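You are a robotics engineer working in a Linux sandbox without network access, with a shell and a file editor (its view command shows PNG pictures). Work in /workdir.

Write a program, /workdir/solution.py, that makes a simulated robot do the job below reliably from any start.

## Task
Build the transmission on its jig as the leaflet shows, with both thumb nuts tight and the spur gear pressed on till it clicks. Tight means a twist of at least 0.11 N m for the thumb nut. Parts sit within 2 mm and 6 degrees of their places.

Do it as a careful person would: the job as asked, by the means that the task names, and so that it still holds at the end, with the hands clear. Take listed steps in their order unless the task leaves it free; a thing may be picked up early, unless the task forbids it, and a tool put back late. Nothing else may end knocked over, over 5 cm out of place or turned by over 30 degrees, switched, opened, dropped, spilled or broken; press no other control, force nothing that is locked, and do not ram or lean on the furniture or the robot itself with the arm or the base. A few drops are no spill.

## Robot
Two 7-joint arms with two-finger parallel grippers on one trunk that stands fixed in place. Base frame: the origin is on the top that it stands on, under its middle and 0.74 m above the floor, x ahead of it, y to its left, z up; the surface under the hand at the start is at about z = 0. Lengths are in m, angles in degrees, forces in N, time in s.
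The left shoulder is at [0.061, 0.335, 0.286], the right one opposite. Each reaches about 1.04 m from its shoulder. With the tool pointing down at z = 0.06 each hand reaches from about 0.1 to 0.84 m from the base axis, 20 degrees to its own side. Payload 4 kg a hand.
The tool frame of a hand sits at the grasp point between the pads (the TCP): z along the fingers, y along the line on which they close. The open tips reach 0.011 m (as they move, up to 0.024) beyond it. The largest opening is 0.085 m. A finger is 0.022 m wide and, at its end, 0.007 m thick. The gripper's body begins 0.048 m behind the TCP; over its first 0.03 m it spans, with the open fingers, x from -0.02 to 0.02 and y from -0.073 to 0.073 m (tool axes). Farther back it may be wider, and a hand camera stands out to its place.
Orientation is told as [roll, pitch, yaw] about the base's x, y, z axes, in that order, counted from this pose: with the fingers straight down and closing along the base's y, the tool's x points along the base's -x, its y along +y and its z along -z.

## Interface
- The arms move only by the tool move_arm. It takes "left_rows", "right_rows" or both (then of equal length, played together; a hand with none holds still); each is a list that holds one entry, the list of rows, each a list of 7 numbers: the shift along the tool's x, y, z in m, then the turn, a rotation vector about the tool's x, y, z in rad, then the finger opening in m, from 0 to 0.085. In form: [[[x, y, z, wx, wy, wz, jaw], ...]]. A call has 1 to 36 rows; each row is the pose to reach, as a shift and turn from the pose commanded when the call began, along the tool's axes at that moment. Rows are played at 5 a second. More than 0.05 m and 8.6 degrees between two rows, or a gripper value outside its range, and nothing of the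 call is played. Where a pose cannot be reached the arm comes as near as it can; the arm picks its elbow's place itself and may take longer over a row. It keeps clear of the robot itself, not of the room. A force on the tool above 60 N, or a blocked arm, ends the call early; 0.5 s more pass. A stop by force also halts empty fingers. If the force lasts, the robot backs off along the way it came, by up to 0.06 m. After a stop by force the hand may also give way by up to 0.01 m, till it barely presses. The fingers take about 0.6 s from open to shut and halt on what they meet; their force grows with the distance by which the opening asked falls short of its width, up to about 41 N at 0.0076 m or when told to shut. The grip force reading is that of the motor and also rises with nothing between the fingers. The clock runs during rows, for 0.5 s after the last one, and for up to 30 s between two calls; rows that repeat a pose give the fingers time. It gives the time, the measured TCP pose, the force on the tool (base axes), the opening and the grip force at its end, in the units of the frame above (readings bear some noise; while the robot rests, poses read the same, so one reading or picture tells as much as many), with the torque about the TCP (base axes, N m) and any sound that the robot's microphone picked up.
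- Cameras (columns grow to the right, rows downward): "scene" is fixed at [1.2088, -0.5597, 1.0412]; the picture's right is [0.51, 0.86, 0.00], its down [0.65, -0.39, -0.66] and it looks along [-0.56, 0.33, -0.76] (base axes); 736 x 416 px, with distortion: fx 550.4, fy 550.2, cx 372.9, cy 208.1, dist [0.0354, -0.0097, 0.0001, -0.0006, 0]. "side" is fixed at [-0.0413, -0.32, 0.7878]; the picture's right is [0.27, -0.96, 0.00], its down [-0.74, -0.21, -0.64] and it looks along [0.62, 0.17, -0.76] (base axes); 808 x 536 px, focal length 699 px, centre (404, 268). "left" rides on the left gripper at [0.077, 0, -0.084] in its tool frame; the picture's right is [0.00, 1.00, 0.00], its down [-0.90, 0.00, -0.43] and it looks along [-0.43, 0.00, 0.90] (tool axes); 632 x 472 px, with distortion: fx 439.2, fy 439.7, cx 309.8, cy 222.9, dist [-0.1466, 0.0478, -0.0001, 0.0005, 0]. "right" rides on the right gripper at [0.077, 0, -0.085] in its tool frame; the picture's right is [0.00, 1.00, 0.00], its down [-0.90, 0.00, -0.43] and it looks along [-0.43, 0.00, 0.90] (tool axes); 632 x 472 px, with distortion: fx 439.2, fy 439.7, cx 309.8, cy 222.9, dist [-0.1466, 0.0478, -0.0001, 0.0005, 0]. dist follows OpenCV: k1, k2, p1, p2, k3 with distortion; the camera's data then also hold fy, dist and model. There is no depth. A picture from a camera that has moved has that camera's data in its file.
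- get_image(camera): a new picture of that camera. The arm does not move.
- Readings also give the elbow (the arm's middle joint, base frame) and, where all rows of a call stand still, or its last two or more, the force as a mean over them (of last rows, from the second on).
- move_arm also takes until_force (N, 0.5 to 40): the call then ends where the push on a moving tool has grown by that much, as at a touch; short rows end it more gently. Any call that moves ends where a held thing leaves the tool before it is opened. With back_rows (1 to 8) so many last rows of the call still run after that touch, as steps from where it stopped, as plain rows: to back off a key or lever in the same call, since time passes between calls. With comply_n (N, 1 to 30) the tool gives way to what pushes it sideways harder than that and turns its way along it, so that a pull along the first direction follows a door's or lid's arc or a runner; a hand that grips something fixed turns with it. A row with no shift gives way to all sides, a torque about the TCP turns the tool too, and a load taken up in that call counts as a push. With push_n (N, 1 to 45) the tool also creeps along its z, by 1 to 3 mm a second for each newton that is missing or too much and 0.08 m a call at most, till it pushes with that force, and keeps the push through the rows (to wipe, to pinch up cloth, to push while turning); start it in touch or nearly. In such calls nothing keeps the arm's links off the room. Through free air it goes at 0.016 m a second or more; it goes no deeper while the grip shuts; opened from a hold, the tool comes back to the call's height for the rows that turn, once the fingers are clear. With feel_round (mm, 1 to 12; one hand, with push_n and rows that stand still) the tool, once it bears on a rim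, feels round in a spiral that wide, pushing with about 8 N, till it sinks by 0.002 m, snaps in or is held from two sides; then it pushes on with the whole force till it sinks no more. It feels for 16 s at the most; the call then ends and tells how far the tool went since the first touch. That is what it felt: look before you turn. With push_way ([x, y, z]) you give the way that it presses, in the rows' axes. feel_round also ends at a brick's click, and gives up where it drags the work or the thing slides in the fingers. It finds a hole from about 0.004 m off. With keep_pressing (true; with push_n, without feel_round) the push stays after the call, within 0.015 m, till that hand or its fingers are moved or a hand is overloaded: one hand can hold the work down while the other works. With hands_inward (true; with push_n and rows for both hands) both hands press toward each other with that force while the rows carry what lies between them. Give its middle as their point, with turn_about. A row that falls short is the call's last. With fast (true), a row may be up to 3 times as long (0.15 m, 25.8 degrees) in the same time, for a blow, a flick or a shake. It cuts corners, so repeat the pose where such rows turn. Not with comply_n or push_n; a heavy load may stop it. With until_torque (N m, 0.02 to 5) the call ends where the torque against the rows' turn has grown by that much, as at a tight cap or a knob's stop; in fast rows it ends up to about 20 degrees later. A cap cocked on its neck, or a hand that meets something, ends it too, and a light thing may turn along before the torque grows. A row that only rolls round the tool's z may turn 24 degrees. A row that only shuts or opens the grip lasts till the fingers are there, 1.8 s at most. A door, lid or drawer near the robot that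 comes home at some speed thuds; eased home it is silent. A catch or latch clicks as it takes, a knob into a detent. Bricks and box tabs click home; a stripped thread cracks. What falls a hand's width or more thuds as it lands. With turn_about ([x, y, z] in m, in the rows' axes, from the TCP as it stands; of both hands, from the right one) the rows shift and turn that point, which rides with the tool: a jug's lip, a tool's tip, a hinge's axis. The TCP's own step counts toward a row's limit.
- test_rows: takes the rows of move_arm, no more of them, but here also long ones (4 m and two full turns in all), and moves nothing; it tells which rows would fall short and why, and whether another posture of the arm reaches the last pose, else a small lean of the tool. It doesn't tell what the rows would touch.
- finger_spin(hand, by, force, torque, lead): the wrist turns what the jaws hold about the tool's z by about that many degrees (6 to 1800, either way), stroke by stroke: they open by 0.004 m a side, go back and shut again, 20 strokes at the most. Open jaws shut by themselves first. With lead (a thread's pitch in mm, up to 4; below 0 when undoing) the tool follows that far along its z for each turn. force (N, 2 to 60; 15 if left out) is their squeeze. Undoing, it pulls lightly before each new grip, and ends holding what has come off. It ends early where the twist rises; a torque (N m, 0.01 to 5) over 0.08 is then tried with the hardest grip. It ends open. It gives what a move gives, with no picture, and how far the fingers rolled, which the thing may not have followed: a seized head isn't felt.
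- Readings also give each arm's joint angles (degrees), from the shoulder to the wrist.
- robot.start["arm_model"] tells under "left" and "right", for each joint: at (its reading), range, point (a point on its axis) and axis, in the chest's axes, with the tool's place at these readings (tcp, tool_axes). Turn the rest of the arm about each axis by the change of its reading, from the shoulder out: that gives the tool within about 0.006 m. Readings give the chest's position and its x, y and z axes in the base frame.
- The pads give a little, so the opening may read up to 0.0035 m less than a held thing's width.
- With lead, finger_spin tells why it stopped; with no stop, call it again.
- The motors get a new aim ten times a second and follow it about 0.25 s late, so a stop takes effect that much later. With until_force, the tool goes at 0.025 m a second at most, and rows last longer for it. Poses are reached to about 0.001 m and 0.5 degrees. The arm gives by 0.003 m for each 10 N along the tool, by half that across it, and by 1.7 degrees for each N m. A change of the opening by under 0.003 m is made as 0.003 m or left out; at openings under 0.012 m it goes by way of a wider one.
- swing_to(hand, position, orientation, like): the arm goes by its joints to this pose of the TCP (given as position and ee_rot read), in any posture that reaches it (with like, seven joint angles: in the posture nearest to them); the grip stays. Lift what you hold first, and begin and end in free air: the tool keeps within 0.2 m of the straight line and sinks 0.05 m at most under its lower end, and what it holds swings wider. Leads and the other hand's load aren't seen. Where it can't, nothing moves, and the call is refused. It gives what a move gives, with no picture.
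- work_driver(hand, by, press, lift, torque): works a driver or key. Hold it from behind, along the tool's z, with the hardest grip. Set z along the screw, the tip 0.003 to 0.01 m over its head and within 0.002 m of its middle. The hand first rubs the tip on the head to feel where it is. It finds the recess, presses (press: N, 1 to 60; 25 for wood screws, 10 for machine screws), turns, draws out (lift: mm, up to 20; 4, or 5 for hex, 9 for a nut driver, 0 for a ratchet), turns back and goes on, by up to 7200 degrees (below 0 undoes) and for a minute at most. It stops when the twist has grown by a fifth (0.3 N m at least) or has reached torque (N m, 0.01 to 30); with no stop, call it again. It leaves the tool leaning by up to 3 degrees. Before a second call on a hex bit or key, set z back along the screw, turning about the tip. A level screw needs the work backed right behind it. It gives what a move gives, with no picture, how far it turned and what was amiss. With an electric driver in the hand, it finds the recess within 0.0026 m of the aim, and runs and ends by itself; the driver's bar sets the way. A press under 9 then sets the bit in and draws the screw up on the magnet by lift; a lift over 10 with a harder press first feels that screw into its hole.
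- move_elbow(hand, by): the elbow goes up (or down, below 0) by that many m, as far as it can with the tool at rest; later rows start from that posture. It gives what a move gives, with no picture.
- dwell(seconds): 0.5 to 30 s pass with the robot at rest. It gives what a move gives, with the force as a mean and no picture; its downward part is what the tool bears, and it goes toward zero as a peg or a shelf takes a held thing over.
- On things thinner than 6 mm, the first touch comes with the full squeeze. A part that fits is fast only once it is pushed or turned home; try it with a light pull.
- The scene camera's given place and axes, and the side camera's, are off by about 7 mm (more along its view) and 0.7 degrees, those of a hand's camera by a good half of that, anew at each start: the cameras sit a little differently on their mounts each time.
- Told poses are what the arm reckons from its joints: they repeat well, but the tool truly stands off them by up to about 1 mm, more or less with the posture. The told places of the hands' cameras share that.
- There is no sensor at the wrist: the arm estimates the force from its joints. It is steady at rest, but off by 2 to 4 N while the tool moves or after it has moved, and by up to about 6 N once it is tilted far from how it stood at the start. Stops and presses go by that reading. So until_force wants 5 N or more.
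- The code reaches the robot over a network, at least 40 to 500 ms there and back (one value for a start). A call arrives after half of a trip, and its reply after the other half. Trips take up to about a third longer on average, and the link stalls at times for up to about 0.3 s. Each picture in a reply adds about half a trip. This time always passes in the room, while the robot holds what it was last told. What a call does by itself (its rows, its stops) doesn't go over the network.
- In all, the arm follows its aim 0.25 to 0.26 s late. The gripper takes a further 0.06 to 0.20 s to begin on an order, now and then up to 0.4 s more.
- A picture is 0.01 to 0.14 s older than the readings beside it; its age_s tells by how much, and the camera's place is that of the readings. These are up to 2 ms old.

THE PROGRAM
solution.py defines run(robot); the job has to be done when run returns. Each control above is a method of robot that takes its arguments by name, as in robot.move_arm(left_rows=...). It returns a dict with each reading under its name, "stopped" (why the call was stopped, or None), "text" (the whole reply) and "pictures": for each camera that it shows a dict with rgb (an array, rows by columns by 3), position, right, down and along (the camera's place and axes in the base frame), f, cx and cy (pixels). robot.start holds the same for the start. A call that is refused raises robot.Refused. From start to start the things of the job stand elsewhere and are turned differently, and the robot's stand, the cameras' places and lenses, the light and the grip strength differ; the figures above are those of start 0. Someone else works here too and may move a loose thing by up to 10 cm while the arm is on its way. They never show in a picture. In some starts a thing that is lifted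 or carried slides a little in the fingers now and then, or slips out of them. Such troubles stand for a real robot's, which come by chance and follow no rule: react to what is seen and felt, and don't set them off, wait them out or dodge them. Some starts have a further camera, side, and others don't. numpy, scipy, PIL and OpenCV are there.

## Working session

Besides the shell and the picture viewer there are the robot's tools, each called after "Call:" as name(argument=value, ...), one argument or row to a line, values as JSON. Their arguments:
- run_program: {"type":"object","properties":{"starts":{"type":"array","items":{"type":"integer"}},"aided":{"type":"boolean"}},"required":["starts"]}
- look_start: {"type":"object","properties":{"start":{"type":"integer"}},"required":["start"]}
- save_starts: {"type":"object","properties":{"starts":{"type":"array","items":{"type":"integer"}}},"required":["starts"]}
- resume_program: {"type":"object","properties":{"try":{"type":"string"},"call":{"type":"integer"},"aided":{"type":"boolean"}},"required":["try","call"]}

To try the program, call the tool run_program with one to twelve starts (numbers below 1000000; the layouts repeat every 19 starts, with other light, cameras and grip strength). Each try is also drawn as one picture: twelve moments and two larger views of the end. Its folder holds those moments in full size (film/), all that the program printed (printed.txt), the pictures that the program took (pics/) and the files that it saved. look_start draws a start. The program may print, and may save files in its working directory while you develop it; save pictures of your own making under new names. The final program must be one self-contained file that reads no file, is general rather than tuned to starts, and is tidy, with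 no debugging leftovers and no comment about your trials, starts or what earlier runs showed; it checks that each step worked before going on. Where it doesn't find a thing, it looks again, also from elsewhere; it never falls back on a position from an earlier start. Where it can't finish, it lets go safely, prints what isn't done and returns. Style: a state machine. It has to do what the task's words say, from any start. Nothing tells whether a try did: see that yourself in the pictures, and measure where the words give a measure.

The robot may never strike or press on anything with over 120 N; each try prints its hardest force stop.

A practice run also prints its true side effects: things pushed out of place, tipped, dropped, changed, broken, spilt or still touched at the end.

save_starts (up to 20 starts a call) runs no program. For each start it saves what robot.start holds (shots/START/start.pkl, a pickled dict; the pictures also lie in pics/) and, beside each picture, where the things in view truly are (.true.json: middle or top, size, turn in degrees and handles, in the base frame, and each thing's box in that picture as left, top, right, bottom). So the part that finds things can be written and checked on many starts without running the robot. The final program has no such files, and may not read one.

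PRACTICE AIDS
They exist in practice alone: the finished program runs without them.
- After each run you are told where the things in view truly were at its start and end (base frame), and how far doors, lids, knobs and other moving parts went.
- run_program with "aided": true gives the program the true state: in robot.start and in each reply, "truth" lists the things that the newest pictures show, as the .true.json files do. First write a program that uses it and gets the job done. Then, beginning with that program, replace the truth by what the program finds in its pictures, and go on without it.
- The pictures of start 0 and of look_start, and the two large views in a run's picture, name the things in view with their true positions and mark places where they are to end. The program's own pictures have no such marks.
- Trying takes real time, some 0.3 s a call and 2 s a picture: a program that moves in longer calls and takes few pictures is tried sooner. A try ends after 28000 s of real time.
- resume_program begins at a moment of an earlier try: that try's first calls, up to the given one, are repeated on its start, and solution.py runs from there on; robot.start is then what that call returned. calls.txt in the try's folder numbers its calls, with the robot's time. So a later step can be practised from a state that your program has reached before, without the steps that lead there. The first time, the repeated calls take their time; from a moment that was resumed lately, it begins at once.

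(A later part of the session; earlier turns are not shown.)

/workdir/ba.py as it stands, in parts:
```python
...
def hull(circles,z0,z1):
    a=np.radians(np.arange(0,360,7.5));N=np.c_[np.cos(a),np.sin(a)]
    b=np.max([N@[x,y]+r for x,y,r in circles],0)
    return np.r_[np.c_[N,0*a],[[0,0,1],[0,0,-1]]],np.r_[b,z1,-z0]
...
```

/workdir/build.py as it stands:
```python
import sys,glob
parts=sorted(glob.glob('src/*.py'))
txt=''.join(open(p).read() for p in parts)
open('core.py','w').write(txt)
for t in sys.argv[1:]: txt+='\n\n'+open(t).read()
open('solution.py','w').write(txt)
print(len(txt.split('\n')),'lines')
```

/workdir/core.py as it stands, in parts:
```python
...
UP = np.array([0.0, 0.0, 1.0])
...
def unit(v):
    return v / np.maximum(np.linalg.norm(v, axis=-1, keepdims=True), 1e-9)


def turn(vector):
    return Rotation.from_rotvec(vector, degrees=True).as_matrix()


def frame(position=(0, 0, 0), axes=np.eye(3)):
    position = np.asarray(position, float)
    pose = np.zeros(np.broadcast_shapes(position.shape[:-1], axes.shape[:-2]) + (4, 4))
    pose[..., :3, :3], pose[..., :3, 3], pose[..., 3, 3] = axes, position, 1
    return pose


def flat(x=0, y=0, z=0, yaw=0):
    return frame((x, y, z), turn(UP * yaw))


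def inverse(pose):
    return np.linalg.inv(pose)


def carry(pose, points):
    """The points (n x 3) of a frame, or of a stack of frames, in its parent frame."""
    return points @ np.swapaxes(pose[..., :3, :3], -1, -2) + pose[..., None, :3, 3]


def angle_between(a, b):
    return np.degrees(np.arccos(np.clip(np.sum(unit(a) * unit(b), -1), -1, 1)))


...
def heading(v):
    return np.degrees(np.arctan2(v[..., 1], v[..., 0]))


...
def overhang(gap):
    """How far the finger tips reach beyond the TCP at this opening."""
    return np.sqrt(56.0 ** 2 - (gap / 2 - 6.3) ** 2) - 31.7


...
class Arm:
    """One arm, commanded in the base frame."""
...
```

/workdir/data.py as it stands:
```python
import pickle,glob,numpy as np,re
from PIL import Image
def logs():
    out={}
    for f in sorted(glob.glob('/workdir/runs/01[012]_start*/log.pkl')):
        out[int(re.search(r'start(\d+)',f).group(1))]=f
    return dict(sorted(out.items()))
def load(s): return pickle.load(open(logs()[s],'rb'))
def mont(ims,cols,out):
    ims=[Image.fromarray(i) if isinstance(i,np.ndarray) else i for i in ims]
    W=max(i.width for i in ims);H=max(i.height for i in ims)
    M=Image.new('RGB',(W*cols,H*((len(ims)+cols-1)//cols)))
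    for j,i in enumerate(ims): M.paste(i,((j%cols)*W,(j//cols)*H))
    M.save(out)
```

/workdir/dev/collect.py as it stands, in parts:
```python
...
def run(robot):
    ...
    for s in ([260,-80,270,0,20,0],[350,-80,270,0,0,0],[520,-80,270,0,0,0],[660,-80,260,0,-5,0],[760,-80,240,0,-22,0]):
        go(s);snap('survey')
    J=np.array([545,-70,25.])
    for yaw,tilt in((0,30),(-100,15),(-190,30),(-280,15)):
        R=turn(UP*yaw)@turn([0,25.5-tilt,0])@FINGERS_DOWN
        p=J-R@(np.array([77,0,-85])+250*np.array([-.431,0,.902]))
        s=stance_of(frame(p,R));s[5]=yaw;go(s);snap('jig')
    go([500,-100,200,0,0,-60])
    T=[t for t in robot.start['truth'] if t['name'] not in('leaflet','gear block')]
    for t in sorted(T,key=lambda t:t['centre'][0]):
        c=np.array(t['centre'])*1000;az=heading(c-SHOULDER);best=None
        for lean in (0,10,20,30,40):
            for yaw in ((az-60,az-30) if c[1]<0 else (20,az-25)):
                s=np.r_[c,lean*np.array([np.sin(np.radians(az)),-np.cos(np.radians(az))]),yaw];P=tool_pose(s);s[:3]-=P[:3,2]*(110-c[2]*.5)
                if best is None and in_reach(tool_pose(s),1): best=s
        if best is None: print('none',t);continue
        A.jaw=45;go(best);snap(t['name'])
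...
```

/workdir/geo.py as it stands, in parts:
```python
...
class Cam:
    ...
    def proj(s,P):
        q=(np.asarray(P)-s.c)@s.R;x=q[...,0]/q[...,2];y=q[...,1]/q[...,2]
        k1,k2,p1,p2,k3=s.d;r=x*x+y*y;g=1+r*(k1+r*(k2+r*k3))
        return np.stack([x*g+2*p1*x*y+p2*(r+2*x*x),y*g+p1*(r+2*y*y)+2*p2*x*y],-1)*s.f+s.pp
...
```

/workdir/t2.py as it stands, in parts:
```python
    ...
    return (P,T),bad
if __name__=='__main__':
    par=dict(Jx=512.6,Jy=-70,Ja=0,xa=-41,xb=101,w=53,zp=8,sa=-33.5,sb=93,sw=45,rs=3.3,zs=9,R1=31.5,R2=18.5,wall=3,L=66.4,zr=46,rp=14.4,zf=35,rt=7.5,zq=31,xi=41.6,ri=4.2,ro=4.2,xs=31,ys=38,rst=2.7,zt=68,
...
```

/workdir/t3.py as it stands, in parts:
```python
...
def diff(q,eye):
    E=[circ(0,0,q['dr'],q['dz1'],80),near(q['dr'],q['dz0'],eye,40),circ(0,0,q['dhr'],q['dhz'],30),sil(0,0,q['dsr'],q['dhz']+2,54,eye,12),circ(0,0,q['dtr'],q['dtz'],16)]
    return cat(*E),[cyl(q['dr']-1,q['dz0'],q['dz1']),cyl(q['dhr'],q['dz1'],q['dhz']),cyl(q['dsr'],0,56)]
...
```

View /workdir/v/a.png

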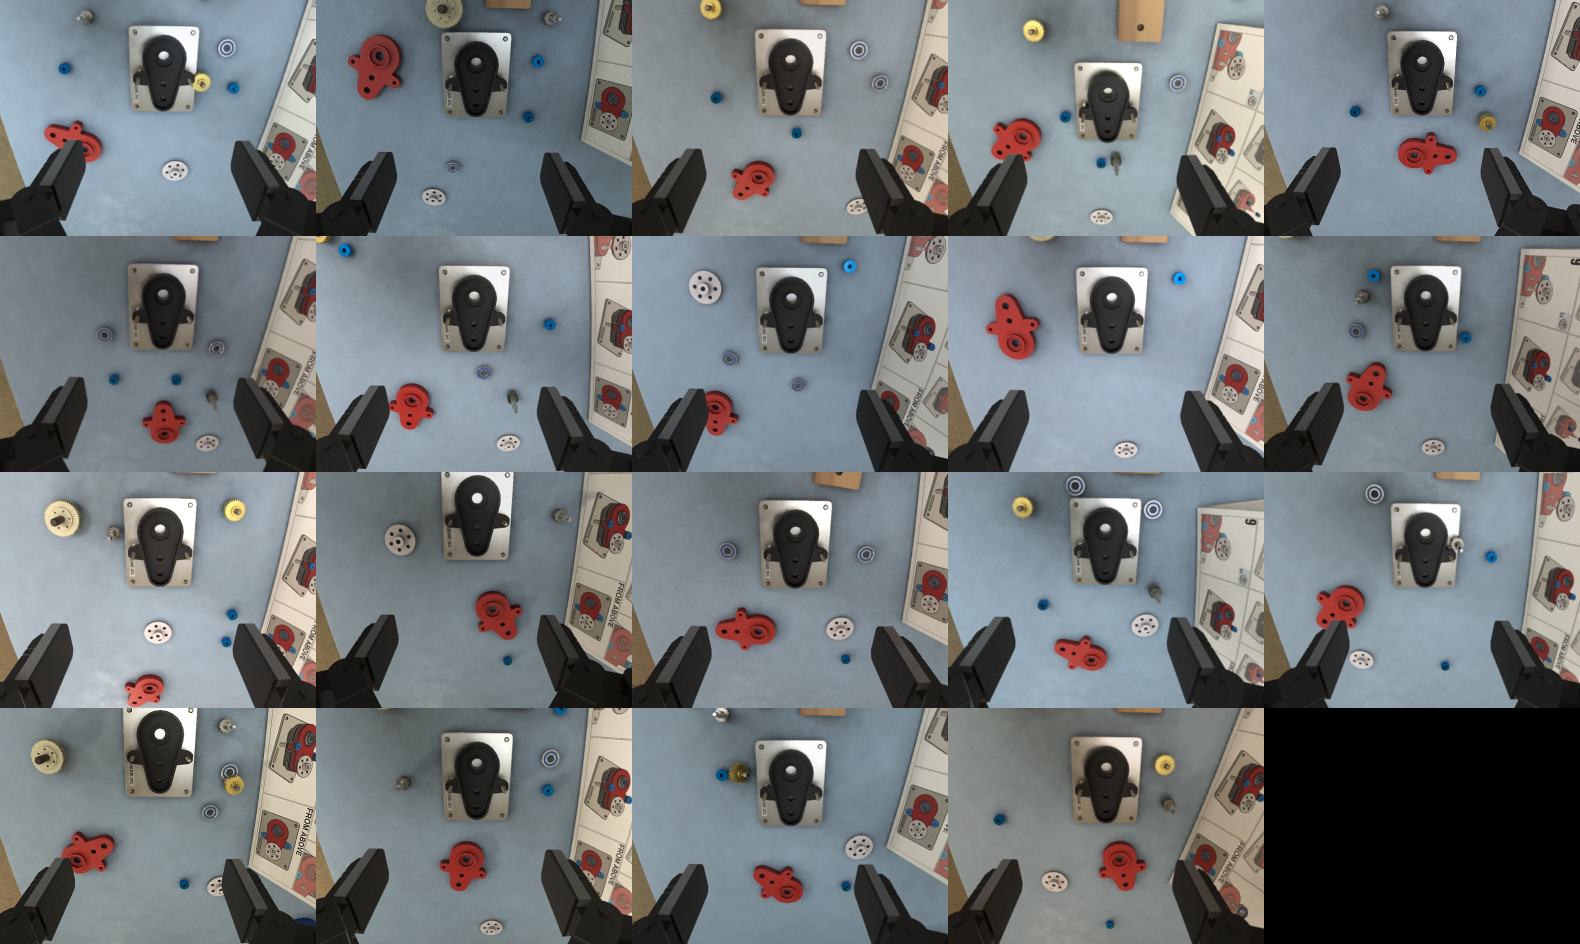

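```bash
cd /workdir; python3 - <<'E'
from data import *
from geo import Cam
import cv2
ims=[]
def crop(pic,c,h,S=260):
    uv=Cam(pic).proj(np.array(c));return cv2.resize(cv2.getRectSubPix(pic['rgb'],(2*h,2*h),tuple(map(float,uv))),(S,S),interpolation=cv2.INTER_CUBIC)
for name,h,ss in(('large ball bearing',45,(0,6,13)),('thumb nut',36,(0,6,13)),('spur gear',80,(7,12,17)),('top shaft',70,(0,14,6)),('idler gear',60,(0,8,17)),('differential gear',90,(0,4,9))):
    for s in ss:
        log,T=load(s)
        t=[t for t in sorted(T,key=lambda t:t['centre'][0]) if t['name']==name][0];l=[l for l in log if l['tag']==name][0]
        ims.append(crop(l['pic'],t['centre'],h))
mont(ims,6,'v/a.png')
E
```

```text
(no output)
```

View /workdir/v/a.png

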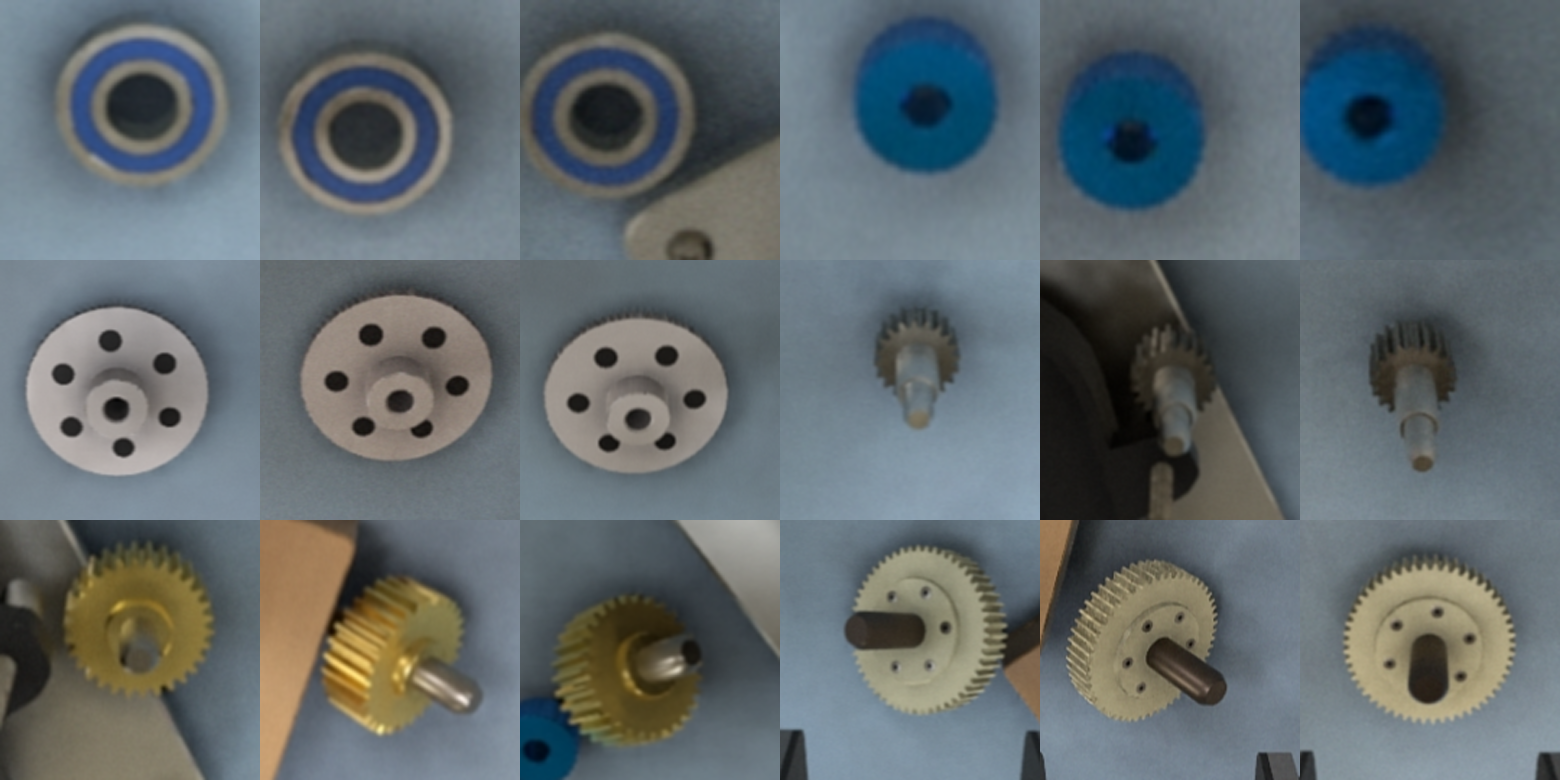

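```bash
cd /workdir; cat > src/c_shapes.py <<'E'

# ---------------------------------------------------------------- shapes


@dataclass
class Solid:
    """An upright prism: a disc, drawn out by length along x and by width to either side.

    edges names those that show in pictures: t the top rim, b the bottom rim, s the sides.
    """
    r: float
    z0: float
    z1: float
    edges: str = ""
    paint: str = ""
    x: float = 0.0
    y: float = 0.0
    length: float = 0.0
    width: float = 0.0
    taper: float = 0.0
    hole: bool = False
    inset: float = 0.25

    def distance(self, p):
        along, across = p[..., 0] - self.x, np.maximum(np.abs(p[..., 1] - self.y) - self.width, 0)
        slope = self.taper / self.length if self.taper else 0.0
        s = np.clip(along - across * slope / np.sqrt(1 - slope ** 2), 0, self.length)
        side = np.hypot(along - s, across) - self.r + s * slope
        end = np.maximum(self.z0 - p[..., 2], p[..., 2] - self.z1) - 0.5 * self.hole
        return np.where((side > 0) & (end > 0), np.hypot(side, end), np.maximum(side, end))

    def rim(self, z, inset=0.0, spacing=2.0):
        """Points and tangents round the outline at height z."""
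        angle = np.radians(np.arange(0.5, 361))
        out = np.c_[np.cos(angle), np.sin(angle)]
        far = self.length * out[:, :1] > self.taper
        outline = (out * (self.r - self.taper * far - inset) + [self.x, self.y]
                   + np.c_[far * self.length, np.sign(out[:, 1]) * self.width])
        run = np.r_[0, np.cumsum(np.linalg.norm(np.diff(outline, axis=0), axis=1))]
        at = np.linspace(0, run[-1], max(14, int(run[-1] / spacing)), endpoint=False)
        here, ahead = (np.c_[np.interp(s, run, outline[:, 0]), np.interp(s, run, outline[:, 1]), 0 * s + z]
                       for s in (at, at + 0.05))
        return here, unit(ahead - here)


class Shape:
    """A rigid thing as a list of solids and holes, with its edges and painted spots."""

    def __init__(self, name, solids, spacing=2.0):
        self.name, self.solids = name, solids
        rims, spots = [], []
        for k, s in enumerate(solids):
            for letter, z, up in (("t", s.z1, 1), ("b", s.z0, -1)):
                if letter in s.edges:
                    points, tangents = s.rim(z, spacing=spacing)
                    beside = points + np.cross(tangents, UP) - up * UP
                    keep = s.hole | (self.distance(beside) > 0) | (s.z1 - s.z0 < 1)
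                    rims.append((points[keep], tangents[keep], np.full(keep.sum(), k)))
            if s.paint:
                for z, inset in ((s.z0, s.inset), (s.z1, s.inset), ((s.z0 + s.z1) / 2, 0)):
                    points = s.rim(z, inset * s.r, 3 * spacing)[0]
                    spots += [(p, s.paint) for p in points[np.abs(self.distance(points)) < 0.3]]
        if rims:
            self.points, self.tangents, self.source = map(np.concatenate, zip(*rims))
            self.spots, self.paints = map(np.array, zip(*spots))
        self.hull = np.concatenate([s.rim(z, spacing=5.0)[0] for s in solids if not s.hole for z in (s.z0, s.z1)])
        self.centre = (self.hull.min(0) + self.hull.max(0)) / 2
        self.radius = np.linalg.norm(self.hull - self.centre, axis=1).max()

    def distance(self, p):
        d = np.full(p.shape[:-1], np.inf)
        for s in self.solids:
            d = np.maximum(d, -s.distance(p)) if s.hole else np.minimum(d, s.distance(p))
        return d

    def edges(self, eye):
        """The rims, and the sides of the round solids as they show from the eye."""
        points, tangents, source = [self.points], [self.tangents], [self.source]
        for k, s in enumerate(self.solids):
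            if "s" in s.edges:
                toward = eye - [s.x, s.y, eye[2]]
                half = np.degrees(np.arccos(min(1, s.r / max(np.linalg.norm(toward), 1e-6))))
                heights = np.arange(s.z0 + 1.5, s.z1 - 1, 1.5)[:, None]
                steep = np.linalg.norm(toward) < 0.2 * abs(eye[2] - s.z1)
                for side in () if steep else (-half, half):
                    points.append([s.x, s.y, 0] + s.r * turn(UP * side) @ unit(toward) + heights * UP)
                    tangents.append(np.ones_like(heights) * UP)
                    source.append(np.full(len(heights), k + 100))
        return np.concatenate(points), np.concatenate(tangents), np.concatenate(source)

    def hides(self, points, eye):
        """Which of the points this shape hides from the eye; both in its own frame."""
        rays = unit(eye - points)
        nearest = np.sum((self.centre - points) * rays, -1)
        passing = np.linalg.norm(points + nearest[:, None] * rays - self.centre, axis=1) < self.radius
        steps = np.maximum(nearest[passing, None] - self.radius, 1) + np.arange(0, 2 * self.radius, 2.5)
        hidden = np.zeros(len(points), bool)
        trail = points[passing, None] + steps[..., None] * rays[passing, None]
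        hidden[passing] = (self.distance(trail) < -0.2).any(axis=1)
        return hidden


IDLER_X, TOP_X, STUD_X, STUD_Y = 40.8, 65.6, 30.0, 38.0
CASE = dict(length=TOP_X, taper=14.4)

JIG = Shape("jig", [
    Solid(5, 0, 8, "t", x=-38, length=134, width=49),
    *[Solid(3.9, 8, 8.4, "t", x=x, y=y) for x in (-34, 91.8) for y in (-45, 45)],
    Solid(32.2, 14, 44, "t", "black", inset=0.05, **CASE),
    Solid(8.5, 34, 44, x=STUD_X, width=STUD_Y),
    *[Solid(5, 8, 34, x=STUD_X, y=y) for y in (-STUD_Y, STUD_Y)],
    *[Solid(2.5, 44, 69, "s", x=STUD_X, y=y) for y in (-STUD_Y, STUD_Y)],
    Solid(28.9, 34, 44, hole=True, **CASE),
    Solid(14.6, 29, 34, "t", hole=True),
    Solid(8.1, 14, 29, "t", hole=True),
    *[Solid(4.3, 26, 34, "t", x=x, hole=True) for x in (IDLER_X, TOP_X)],
], spacing=3.0)
BLOCK = Shape("gear block", [Solid(2, 0, 22, "t", "wood", x=-83, length=166, width=30, inset=3)], spacing=5.0)
LEAFLET = Shape("leaflet", [Solid(5, -120, 0, x=-210, length=420, y=120, width=180)])

BEARING = Shape("bearing", [
    Solid(14, 0, 8, "tb"),
    Solid(11.5, 7.9, 8, "t", "navy", inset=0.14),
    Solid(8.3, 7.9, 8, "t"),
    Solid(6, 0, 8, "t", hole=True),
], spacing=1.5)
DIFFERENTIAL = Shape("differential gear", [
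    Solid(26, 17, 29.5, "tb", "cream"),
    Solid(16.3, 29.5, 31, "", "cream"),
    Solid(5.6, 1.5, 17, "s"),
    Solid(5.6, 31, 56.5, "s", "black"),
    Solid(4.2, 0, 58, "tb"),
])
IDLER = Shape("idler gear", [
    Solid(14.5, 13, 24.5, "tb", "brass"),
    Solid(6.6, 24.5, 27, "t"),
    Solid(4, 1.2, 13, "s"),
    Solid(4, 27, 38.8, "s"),
    Solid(2.8, 0, 40, "tb"),
], spacing=1.5)
TOP_SHAFT = Shape("top shaft", [
    Solid(10, 14, 26, "tbs", "steel"),
    Solid(4, 1.2, 14, "s"),
    Solid(5, 26, 46.7, "ts"),
    Solid(3.45, 46.7, 57.8, "s"),
    Solid(2.3, 0, 59, "tb"),
], spacing=1.5)
COVER = Shape("cover", [
    Solid(32.2, 0, 14, "t", "red", **CASE),
    Solid(8.5, 0, 14, "", "red", x=STUD_X, width=STUD_Y),
    Solid(17.5, 14, 18.6, "t"),
    Solid(14.2, 14, 18.6, "t", hole=True),
    Solid(7.05, 0, 14, "t", hole=True),
    Solid(4.57, 0, 14, "t", x=IDLER_X, hole=True),
    Solid(5.63, 0, 14, "t", x=TOP_X, hole=True),
    *[Solid(3.05, 0, 14, "t", x=STUD_X, y=y, hole=True) for y in (-STUD_Y, STUD_Y)],
])
NUT = Shape("thumb nut", [
    Solid(9.5, 0, 13, "tbs", "blue"),
    Solid(3, 0, 13, "t", hole=True),
], spacing=1.5)
SPUR = Shape("spur gear", [
    Solid(27, 0, 5, "t", "white", inset=0.15),
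    Solid(9, 5, 15, "t", "white"),
    Solid(3.5, 0, 15, "t", hole=True),
])


def box_points(x, y, z, spacing):
    """Points on the faces of a box given by three ranges; the first eight are its corners."""
    corners = np.stack(np.meshgrid(x, y, z), -1).reshape(-1, 3)
    ticks = [np.linspace(*r, int(np.ceil(abs(r[1] - r[0]) / spacing)) + 1) for r in (x, y, z)]
    grid = np.stack(np.meshgrid(*ticks), -1).reshape(-1, 3)
    return np.r_[corners, grid[np.isin(grid, corners).any(1) & ~np.isin(grid, corners).all(1)]]


def finger_boxes(gap):
    """The pads and links of both fingers, in the tool frame."""
    tip, inner = overhang(gap), gap / 2
    pieces = [((-11, 11), (inner, inner + 7.5), (tip - 38, tip), 4),
              ((-13, 13), (inner + 7, inner + 15), (tip - 42, tip - 15), 7),
              ((-19, 19), (inner * 0.6, inner + 31), (-78, tip - 42), 13)]
    return [box_points(x, side * np.array(y), z, spacing) for x, y, z, spacing in pieces for side in (-1, 1)]


def hand_points(gap):
    body = box_points((-38, 38), (-48, 48), (-150, -70), 20)
    camera = box_points((40, 105), (-28, 28), (-125, -72), 14)
    wrist = box_points((-45, 45), (-45, 45), (-340, -150), 32)
    return np.concatenate(finger_boxes(gap) + [body, camera, wrist])


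@dataclass(eq=False)
class Thing:
    """A shape at a pose."""
    shape: Shape
    pose: np.ndarray

    @property
    def centre(self):
        return carry(self.pose, self.shape.centre[None])[0]

    @property
    def tilt(self):
        return angle_between(self.pose[:3, 2], UP)

    def distance(self, points):
        return self.shape.distance(carry(inverse(self.pose), points))

    def hides(self, points, eye):
        local = carry(inverse(self.pose), np.r_[points, [eye]])
        return self.shape.hides(local[:-1], local[-1])

E
cat > src/d_vision.py <<'E'

# ---------------------------------------------------------------- pictures

# Log red, log blue (both over green) and log brightness, all against the table: means, spreads.
PAINTS = {
    "table": ((0, 0, -0.1), (0.06, 0.06, 0.6)),
}


def log_colours(rgb):
    r, g, b = np.moveaxis(np.log(cv2.GaussianBlur(rgb, (0, 0), 0.8) + 6), -1, 0)
    return np.stack([r - g, b - g, (r + g + b) / 3], -1)


def sample(image, uv):
    rows = uv.astype(np.float32).reshape(len(uv), -1, 2)
    values = cv2.remap(image, rows[..., 0], rows[..., 1], cv2.INTER_LINEAR, borderMode=cv2.BORDER_CONSTANT)
    return values.reshape(uv.shape[:-1] + image.shape[2:])


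def nudge(x):
    return frame(x[:3], turn(x[3:6]))


class Camera:
    """The hand camera: where it sits on the tool, how far off that it truly is, the table's hue."""

    def __init__(self, picture, tool):
        self.on_tool = inverse(tool) @ self.told(picture)
        self.error = np.eye(4)
        self.table_hue = None

    @staticmethod
    def told(picture):
        axes = np.array([picture["right"], picture["down"], picture["along"]], float).T
        return frame(np.array(picture["position"]) * 1000, Rotation.from_matrix(axes).as_matrix())


class View:
    """One picture of the hand camera."""

    def __init__(self, camera, picture, gap):
        self.camera, self.gap = camera, gap
        self.rgb = picture["rgb"].astype(np.float32)
        self.told = camera.told(picture)
        self.tool = self.told @ inverse(camera.on_tool)
        self.focal = np.array([picture["f"], picture.get("fy", picture["f"])])
        self.middle = np.array([picture["cx"], picture["cy"]])
        self.lens = np.array(picture.get("dist", np.zeros(5)), float)
        self.maps = {}

    @property
    def pose(self):
        return self.told @ self.camera.error

    @property
    def eye(self):
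        return self.pose[:3, 3]

    def pixels(self, q):
        """Where points given in the camera's frame show."""
        x, y = (np.clip(q[..., k] / np.maximum(q[..., 2], 1), -1.3, 1.3) for k in (0, 1))
        k1, k2, p1, p2, k3 = self.lens
        r = x * x + y * y
        gain = 1 + r * (k1 + r * (k2 + r * k3))
        bent = np.stack([x * gain + 2 * p1 * x * y + p2 * (r + 2 * x * x),
                         y * gain + 2 * p2 * x * y + p1 * (r + 2 * y * y)], -1)
        return bent * self.focal + self.middle

    def project(self, points):
        return self.pixels(carry(inverse(self.pose), points))

    def clear(self):
        """1 where the picture shows the room, 0 on the fingers and the border."""
        key = self.camera.error.tobytes()
        if key not in self.maps:
            mask = np.zeros(self.rgb.shape[:2], np.float32)
            mask[4:-4, 4:-4] = 1
            for box in finger_boxes(self.gap):
                outline = cv2.convexHull(self.project(carry(self.tool, box)).astype(np.int32))
                cv2.fillConvexPoly(mask, outline, 0)
            self.maps[key] = cv2.erode(mask, np.ones((5, 5)))
        return self.maps[key]

    def shows(self, points, things=()):
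        seen = sample(self.clear(), self.project(points)) > 0.9
        for thing in things:
            if seen.any():
                seen[seen] = ~thing.hides(points[seen], self.eye)
        return seen

    def colours(self):
        if "colours" not in self.maps:
            colours = log_colours(self.rgb) - np.r_[self.camera.table_hue, 0].astype(np.float32)
            table = np.linalg.norm(colours[..., :2], axis=-1) < 0.06
            colours[..., 2] -= np.median(colours[..., 2][table if table.any() else ~table])
            self.maps["colours"] = colours
        return self.maps["colours"]

    def paint(self, name):
        """How well each pixel matches a paint, from 0 to 1."""
        if name not in self.maps:
            mean, spread = np.float32(PAINTS[name])
            misfit = np.sum(((self.colours() - mean) / spread) ** 2, -1)
            self.maps[name] = 1 / (1 + (misfit / 6) ** 3)
        return self.maps[name]

    def grain(self, blur):
        """The direction of the edges at each pixel, as cosine and sine of twice its angle."""
        if blur not in self.maps:
            soft = cv2.GaussianBlur(np.sqrt(self.rgb), (0, 0), blur)
            gx, gy = (cv2.Sobel(soft, cv2.CV_32F, k, 1 - k) * (blur / 8) for k in (1, 0))
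            xx, yy, xy = (gx * gx).sum(-1), (gy * gy).sum(-1), (gx * gy).sum(-1)
            lines = np.stack([xx - yy, 2 * xy], -1) / (xx + yy + 0.3 ** 2)[..., None]
            self.maps[blur] = lines * self.clear()[..., None]
        return self.maps[blur]

    def edges(self, thing, others):
        """The visible edge points of a thing, in its own frame, and their normals in the picture."""
        points, tangents, source = thing.shape.edges(carry(inverse(thing.pose), self.eye[None])[0])
        seen = self.shows(carry(thing.pose, points), [thing, *others])
        points, tangents = points[seen], tangents[seen]
        way = unit(self.project(carry(thing.pose, points + 0.05 * tangents)) - self.project(carry(thing.pose, points)))
        self.source = source[seen]
        return points, way[:, ::-1] * [1, -1]

    def scale(self, point):
        """Pixels for each mm at a point."""
        return self.focal[0] / np.linalg.norm(point - self.eye)

    def nearest_edges(self, uv, normals, reach, breadth):
        """For each pixel, the offset along its normal to the likeliest edge, and that edge's contrast."""
        steps = np.arange(-np.ceil(reach) - 3, np.ceil(reach) + 3.1, 0.5)
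        across = uv[:, None] + steps[:, None] * normals[:, None]
        along = (normals[:, ::-1] * [1, -1])[:, None]
        profile = np.mean([sample(self.rgb, across + k * breadth * along) for k in np.linspace(-1, 1, 5)], 0)
        slope = 2 * np.linalg.norm(gaussian_filter1d(profile, 1.6, axis=1, order=1), axis=2)
        peak = (slope == maximum_filter(slope, (1, 3))) & (np.abs(steps) <= reach)
        appeal = peak * np.sqrt(slope) * np.exp(-(steps / reach) ** 2)
        best = np.clip(appeal.argmax(1), 1, len(steps) - 2)
        before, at, after = (slope[np.arange(len(uv)), best + k] for k in (-1, 0, 1))
        offset = steps[best] + 0.25 * (before - after) / np.minimum(before - 2 * at + after, -1e-6)
        return np.where(peak.any(1), offset, reach), at * peak.any(1)


def align(thing, views, spread, others=(), axes=np.eye(3), reaches=(5, 4, 3, 2.5, 2), calibrate=False):
    """Fits a thing's edges to the pictures; gives the moved thing and the share of its edges that match.

    spread tells how far it may shift along and turn about the given axes. With calibrate, the
    camera's error on its mount is fitted too.
    """
    camera = views[0].camera
    pivot, error = frame(thing.centre, axes), camera.error
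    spread = np.r_[spread, [4, 4, 4, 0.5, 0.5, 0.5] if calibrate else []]
    x = np.zeros(len(spread))

    def placed(x):
        return pivot @ nudge(x) @ inverse(pivot) @ thing.pose, error @ nudge(x[6:]) if calibrate else error

    for reach in reaches:
        pose, camera.error = placed(x)
        trials = [placed(x + 0.01 * step) for step in np.eye(len(x))]
        normal, pull, matches = np.diag(spread ** -2.0), -x / spread ** 2, []
        for view in views:
            points, normals = view.edges(Thing(thing.shape, pose), others)
            if len(points) < 8:
                continue
            uv, scale = view.project(carry(pose, points)), view.scale(thing.centre)
            offset, contrast = view.nearest_edges(uv, normals, reach, max(1.0, 1.1 * scale))
            moved = [view.pixels(carry(inverse(view.told @ e) @ p, points)) for p, e in trials]
            slopes = np.sum((np.array(moved) - uv) * normals, -1) / 0.01
            weight = np.clip(contrast / 8 - 0.15, 0, 1) / (1 + (3 * offset / reach) ** 2)
            normal += (slopes * weight) @ slopes.T
            pull += (slopes * weight) @ offset
            matches.append((np.abs(offset) < 0.7 + 0.3 * scale) & (contrast > 2.5))
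            LOG.append((view, uv, offset, contrast, view.source, normals, scale))
        x += np.linalg.solve(normal, pull)
    pose, camera.error = placed(x)
    return Thing(thing.shape, pose), np.concatenate(matches).mean() if matches else 0.0


def likeness(thing, shifts, views, others=()):
    """How well the pictures show the thing's edges and its paints, at each of some shifts."""
    edges, paints = [], []
    for view in views:
        points, normals = view.edges(thing, others)
        if len(points) < 8:
            continue
        slide = view.project(thing.centre + shifts) - view.project(thing.centre[None])
        uv = view.project(carry(thing.pose, points)) + slide[:, None]
        twice = np.c_[normals[:, 0] ** 2 - normals[:, 1] ** 2, 2 * normals[:, 0] * normals[:, 1]]
        blur = 1.0 if view.scale(thing.centre) < 1.8 else 1.8
        edges.append(np.sum(sample(view.grain(blur), uv) * twice, -1))
        spots = carry(thing.pose, thing.shape.spots)
        seen = view.shows(spots, [thing, *others])
        for name in set(thing.shape.paints[seen]):
            uv = view.project(spots[seen & (thing.shape.paints == name)]) + slide[:, None]
            paints.append(sample(view.paint(name), uv))
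    if not paints:
        return np.zeros(len(shifts)), np.zeros(len(shifts))
    return np.hstack(edges).mean(1), np.hstack(paints).mean(1)


LOG = []
E
python3 build.py; cat > t_cal.py <<'E'
from core import *
import core,data,pickle,time
KIND={'differential gear':DIFFERENTIAL,'idler gear':IDLER,'top shaft':TOP_SHAFT,'large ball bearing':BEARING,'gear cover':COVER,'thumb nut':NUT,'spur gear':SPUR,'gear block':BLOCK}
def views_of(s):
    log,T=data.load(s)
    class R: start=log[0]['reply']
    cam=Camera(log[0]['pic'],Arm(R,'right').pose)
    V=[View(cam,l['pic'],l['reply']['right_finger_gap']*1000) for l in log]
    for v,l in zip(V,log): v.tag=l['tag']
    cam.table_hue=np.median(np.concatenate([log_colours(v.rgb)[:270:4,::4,:2] for v in V[:4]]),(0,1))
    return cam,V,T
def true_thing(t):
    sh=KIND[t['name']];R=turn(UP*t['yaw']);return Thing(sh,frame(np.array(t['centre'])*1000-R@sh.centre,R))
def draw(v,things,s=1,gamma=.7):
    im=cv2.resize((255*(v.rgb/255)**gamma*(0.6+.4*v.clear()[...,None])).astype(np.uint8),None,fx=s,fy=s,interpolation=cv2.INTER_CUBIC)
    for t in things:
        P,n=v.edges(t,[o for o in things if o is not t])
        for p in v.project(carry(t.pose,P)): cv2.circle(im,tuple(np.round((p+.5)*s-.5).astype(int)),1 if s>1 else 0,(0,255,0),-1)
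    return im
if __name__=='__main__':
    out={}
    for s in data.logs():
        cam,V,T=views_of(s);t0=time.time()
        x={3:565,11:465,15:465}.get(s,515)
        J,q=align(Thing(JIG,flat(x,-70)),V[5:9]+[V[2]],[10,10,.3,.02,.02,3],reaches=(14,12,9,7,5,4,3,2.5,2,2),calibrate=True)
        print(s,J.pose[:3,3].round(2),heading(J.pose[:3,0]).round(2),q.round(2),cam.error[:3,3].round(2),Rotation.from_matrix(cam.error[:3,:3]).as_rotvec(degrees=True).round(2),round(time.time()-t0,1))
        out[s]=(J.pose,cam.error)
        if s==4: data.mont([draw(V[i],[J]) for i in (5,6,7,12)],2,'v/a.png')
    pickle.dump(out,open('cal.pkl','wb'))
E
python3 t_cal.py
```

```text
612 lines
0 [ 5.1348e+02 -6.9820e+01 -2.6000e-01] 0.03 0.93 [-2.03  3.93 -3.02] [-0.41 -0.   -0.32] 1.2
1 [515.34 -71.68   1.21] 0.09 0.93 [ 0.95 -0.26 -6.06] [ 0.22  0.03 -0.19] 1.2
2 [ 5.1276e+02 -7.0620e+01 -5.0000e-01] -0.18 0.93 [3.13 0.77 0.72] [0.15 0.16 0.24] 1.3
3 [ 5.6358e+02 -7.0120e+01 -5.3000e-01] 0.02 0.92 [ 0.05 -3.15  1.56] [-0.33  0.18 -0.3 ] 1.2
4 [ 5.1321e+02 -6.9550e+01 -5.0000e-02] 0.25 0.95 [ 4.46 -0.49 -7.79] [-0.13  0.14 -0.22] 1.2
5 [ 5.1428e+02 -6.9640e+01  3.3000e-01] -0.14 0.88 [-3.7   4.06 -2.63] [-0.09  0.15 -0.26] 1.3
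6 [513.79 -69.41  -0.94] 0.72 0.92 [ 2.91 -0.77  0.12] [-0.09  0.49 -0.91] 1.2
7 [514.47 -71.21   0.68] -0.89 0.93 [ 3.05 -1.63 -0.47] [-0.16 -0.16  0.54] 1.2
8 [ 5.1362e+02 -7.0450e+01  4.0000e-01] 0.12 0.95 [-0.88 -0.87  1.81] [ 0.34 -0.21 -0.15] 1.2
9 [515.12 -70.45  -1.  ] 0.33 0.93 [ 0.26  0.71 -0.75] [-0.04  0.08 -0.54] 1.3
10 [ 5.1464e+02 -7.0650e+01 -2.5000e-01] 0.42 0.94 [-1.14  0.77  9.51] [-0.14  0.79 -0.34] 1.2
11 [465.62 -71.21  -0.55] 0.31 0.93 [  1.2    2.66 -10.67] [ 0.09  0.28 -0.47] 1.2
12 [ 5.1368e+02 -7.0260e+01 -5.0000e-01] -0.26 0.93 [-1.89  0.06  9.07] [ 0.28 -0.09  0.11] 1.3
13 [ 5.1452e+02 -6.9060e+01  4.0000e-01] -1.18 0.42 [-2.96 -0.33 -0.29] [-0.77  1.56  0.76] 1.2
14 [ 5.1352e+02 -6.9500e+01 -3.5000e-01] 0.51 0.91 [-2.12 -0.03 -6.64] [ 0.05  0.39 -0.66] 1.2
15 [465.58 -70.96  -1.2 ] 0.49 0.93 [ 3.28 -0.5  -0.22] [ 0.06  0.05 -0.62] 1.1
16 [ 5.1393e+02 -7.1000e+01 -2.7000e-01] -0.16 0.92 [4.09 4.91 2.93] [-0.15 -0.3  -0.03] 1.2
17 [ 5.1499e+02 -6.9930e+01  4.0000e-01] -0.66 0.93 [ 3.97 -5.03 -0.91] [-0.44 -0.22  0.76] 1.2
18 [ 5.1369e+02 -7.0500e+01 -1.1000e-01] -0.1 0.92 [3.15 0.02 1.11] [ 0.03  0.13 -0.13] 1.2
```

```bash
cd /workdir; cat > t_col.py <<'E'
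from t_cal import *
np.set_printoptions(suppress=True,precision=2,linewidth=170)
cal=pickle.load(open('cal.pkl','rb'));S={}
for s in data.logs():
    if s==13: continue
    cam,V,T=views_of(s);Jp,cam.error=cal[s];J=Thing(JIG,Jp)
    th=[true_thing(t) for t in T if t['name'] in KIND and t['tilt']==0]+[J]
    for v in V:
        for t in th:
            P=carry(t.pose,t.shape.spots);ok=v.shows(P,[o for o in th if np.linalg.norm(o.centre-t.centre)<120])
            if not ok.any(): continue
            c=sample(v.colours(),v.project(P[ok]))
            for n in set(t.shape.paints[ok]): S.setdefault(str(n)+' '+t.shape.name,[]).append(c[t.shape.paints[ok]==n])
        g=np.stack(np.meshgrid(np.arange(200,900,13.),np.arange(-300,70,13.),[0.]),-1).reshape(-1,3);g=g[v.shows(g)]
        g=g[v.shows(g,th)&(np.min([t.distance(g) for t in th],0)>5)]
        S.setdefault('table',[]).append(sample(v.colours(),v.project(g)))
        g=carry(J.pose,JIG.solids[0].rim(8,6)[0]);g=g[v.shows(g,th)]
        if len(g): S.setdefault('plate',[]).append(sample(v.colours(),v.project(g)))
pickle.dump(S,open('col.pkl','wb'))
im=np.full((900,1700,3),255,np.uint8);cols=[(200,0,0),(0,150,0),(0,0,220),(200,150,0),(0,170,170),(170,0,170),(0,0,0),(120,120,120),(255,100,100),(100,60,0),(100,200,255),(130,220,0)]
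for k,(n,c) in enumerate(S.items()):
    c=np.concatenate(c);q=np.percentile(c,[3,16,50,84,97],axis=0);print(f'{n:26s}',len(c),q[:,0],q[:,1],q[:,2])
    for p in c[np.random.permutation(len(c))[:700]]:
        cv2.circle(im,(int(450+p[0]*280),int(350-p[1]*380)),1,cols[k],-1);cv2.circle(im,(int(1350+(p[1]-p[0])*170),int(300-p[2]*220)),1,cols[k],-1)
    cv2.putText(im,n,(10,620+22*k),0,.6,cols[k],2)
Image=data.Image;Image.fromarray(im).save('v/a.png')
E
python3 t_col.py
```

```text
steel top shaft            2412 [0.   0.04 0.12 0.17 0.2 ] [-0.28 -0.22 -0.14 -0.08 -0.01] [-1.14 -0.87 -0.55 -0.18  0.26]
wood gear block            4033 [0.11 0.27 0.32 0.36 0.39] [-0.46 -0.43 -0.38 -0.27 -0.08] [-0.81 -0.47 -0.23 -0.07  0.01]
table                      118128 [-0.02 -0.01 -0.    0.01  0.02] [-0.02 -0.01  0.    0.01  0.02] [-0.26 -0.1   0.01  0.09  0.16]
plate                      30777 [0.08 0.11 0.13 0.17 0.19] [-0.25 -0.21 -0.14 -0.09 -0.04] [-0.64 -0.33 -0.04  0.32  0.59]
brass idler gear           2282 [0.08 0.14 0.21 0.25 0.3 ] [-0.82 -0.72 -0.62 -0.45 -0.2 ] [-0.74 -0.54 -0.24  0.11  0.48]
navy bearing               9772 [-0.25 -0.17 -0.04  0.07  0.12] [-0.1  -0.    0.21  0.34  0.4 ] [-0.65 -0.47 -0.3  -0.08  0.22]
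red cover                  10801 [0.22 0.78 1.03 1.13 1.23] [-0.22 -0.19 -0.16 -0.05  0.01] [-1.27 -0.91 -0.62 -0.44 -0.28]
blue thumb nut             5568 [-2.62 -2.23 -1.24 -0.29 -0.04] [0.03 0.16 0.29 0.39 0.49] [-1.42 -1.21 -0.91 -0.44 -0.01]
white spur gear            6149 [0.01 0.09 0.14 0.15 0.16] [-0.12 -0.1  -0.08 -0.05  0.  ] [-0.61 -0.27  0.18  0.3   0.4 ]
black jig                  6018 [0.07 0.11 0.13 0.15 0.17] [-0.18 -0.14 -0.1  -0.07 -0.04] [-1.49 -1.26 -1.08 -0.79 -0.33]
black differential gear    922 [0.13 0.15 0.2  0.24 0.26] [-0.38 -0.33 -0.24 -0.19 -0.14] [-1.28 -1.17 -0.93 -0.28  0.1 ]
cream differential gear    3624 [0.05 0.12 0.14 0.16 0.17] [-0.33 -0.3  -0.26 -0.23 -0.1 ] [-0.81 -0.45  0.07  0.21  0.3 ]
```

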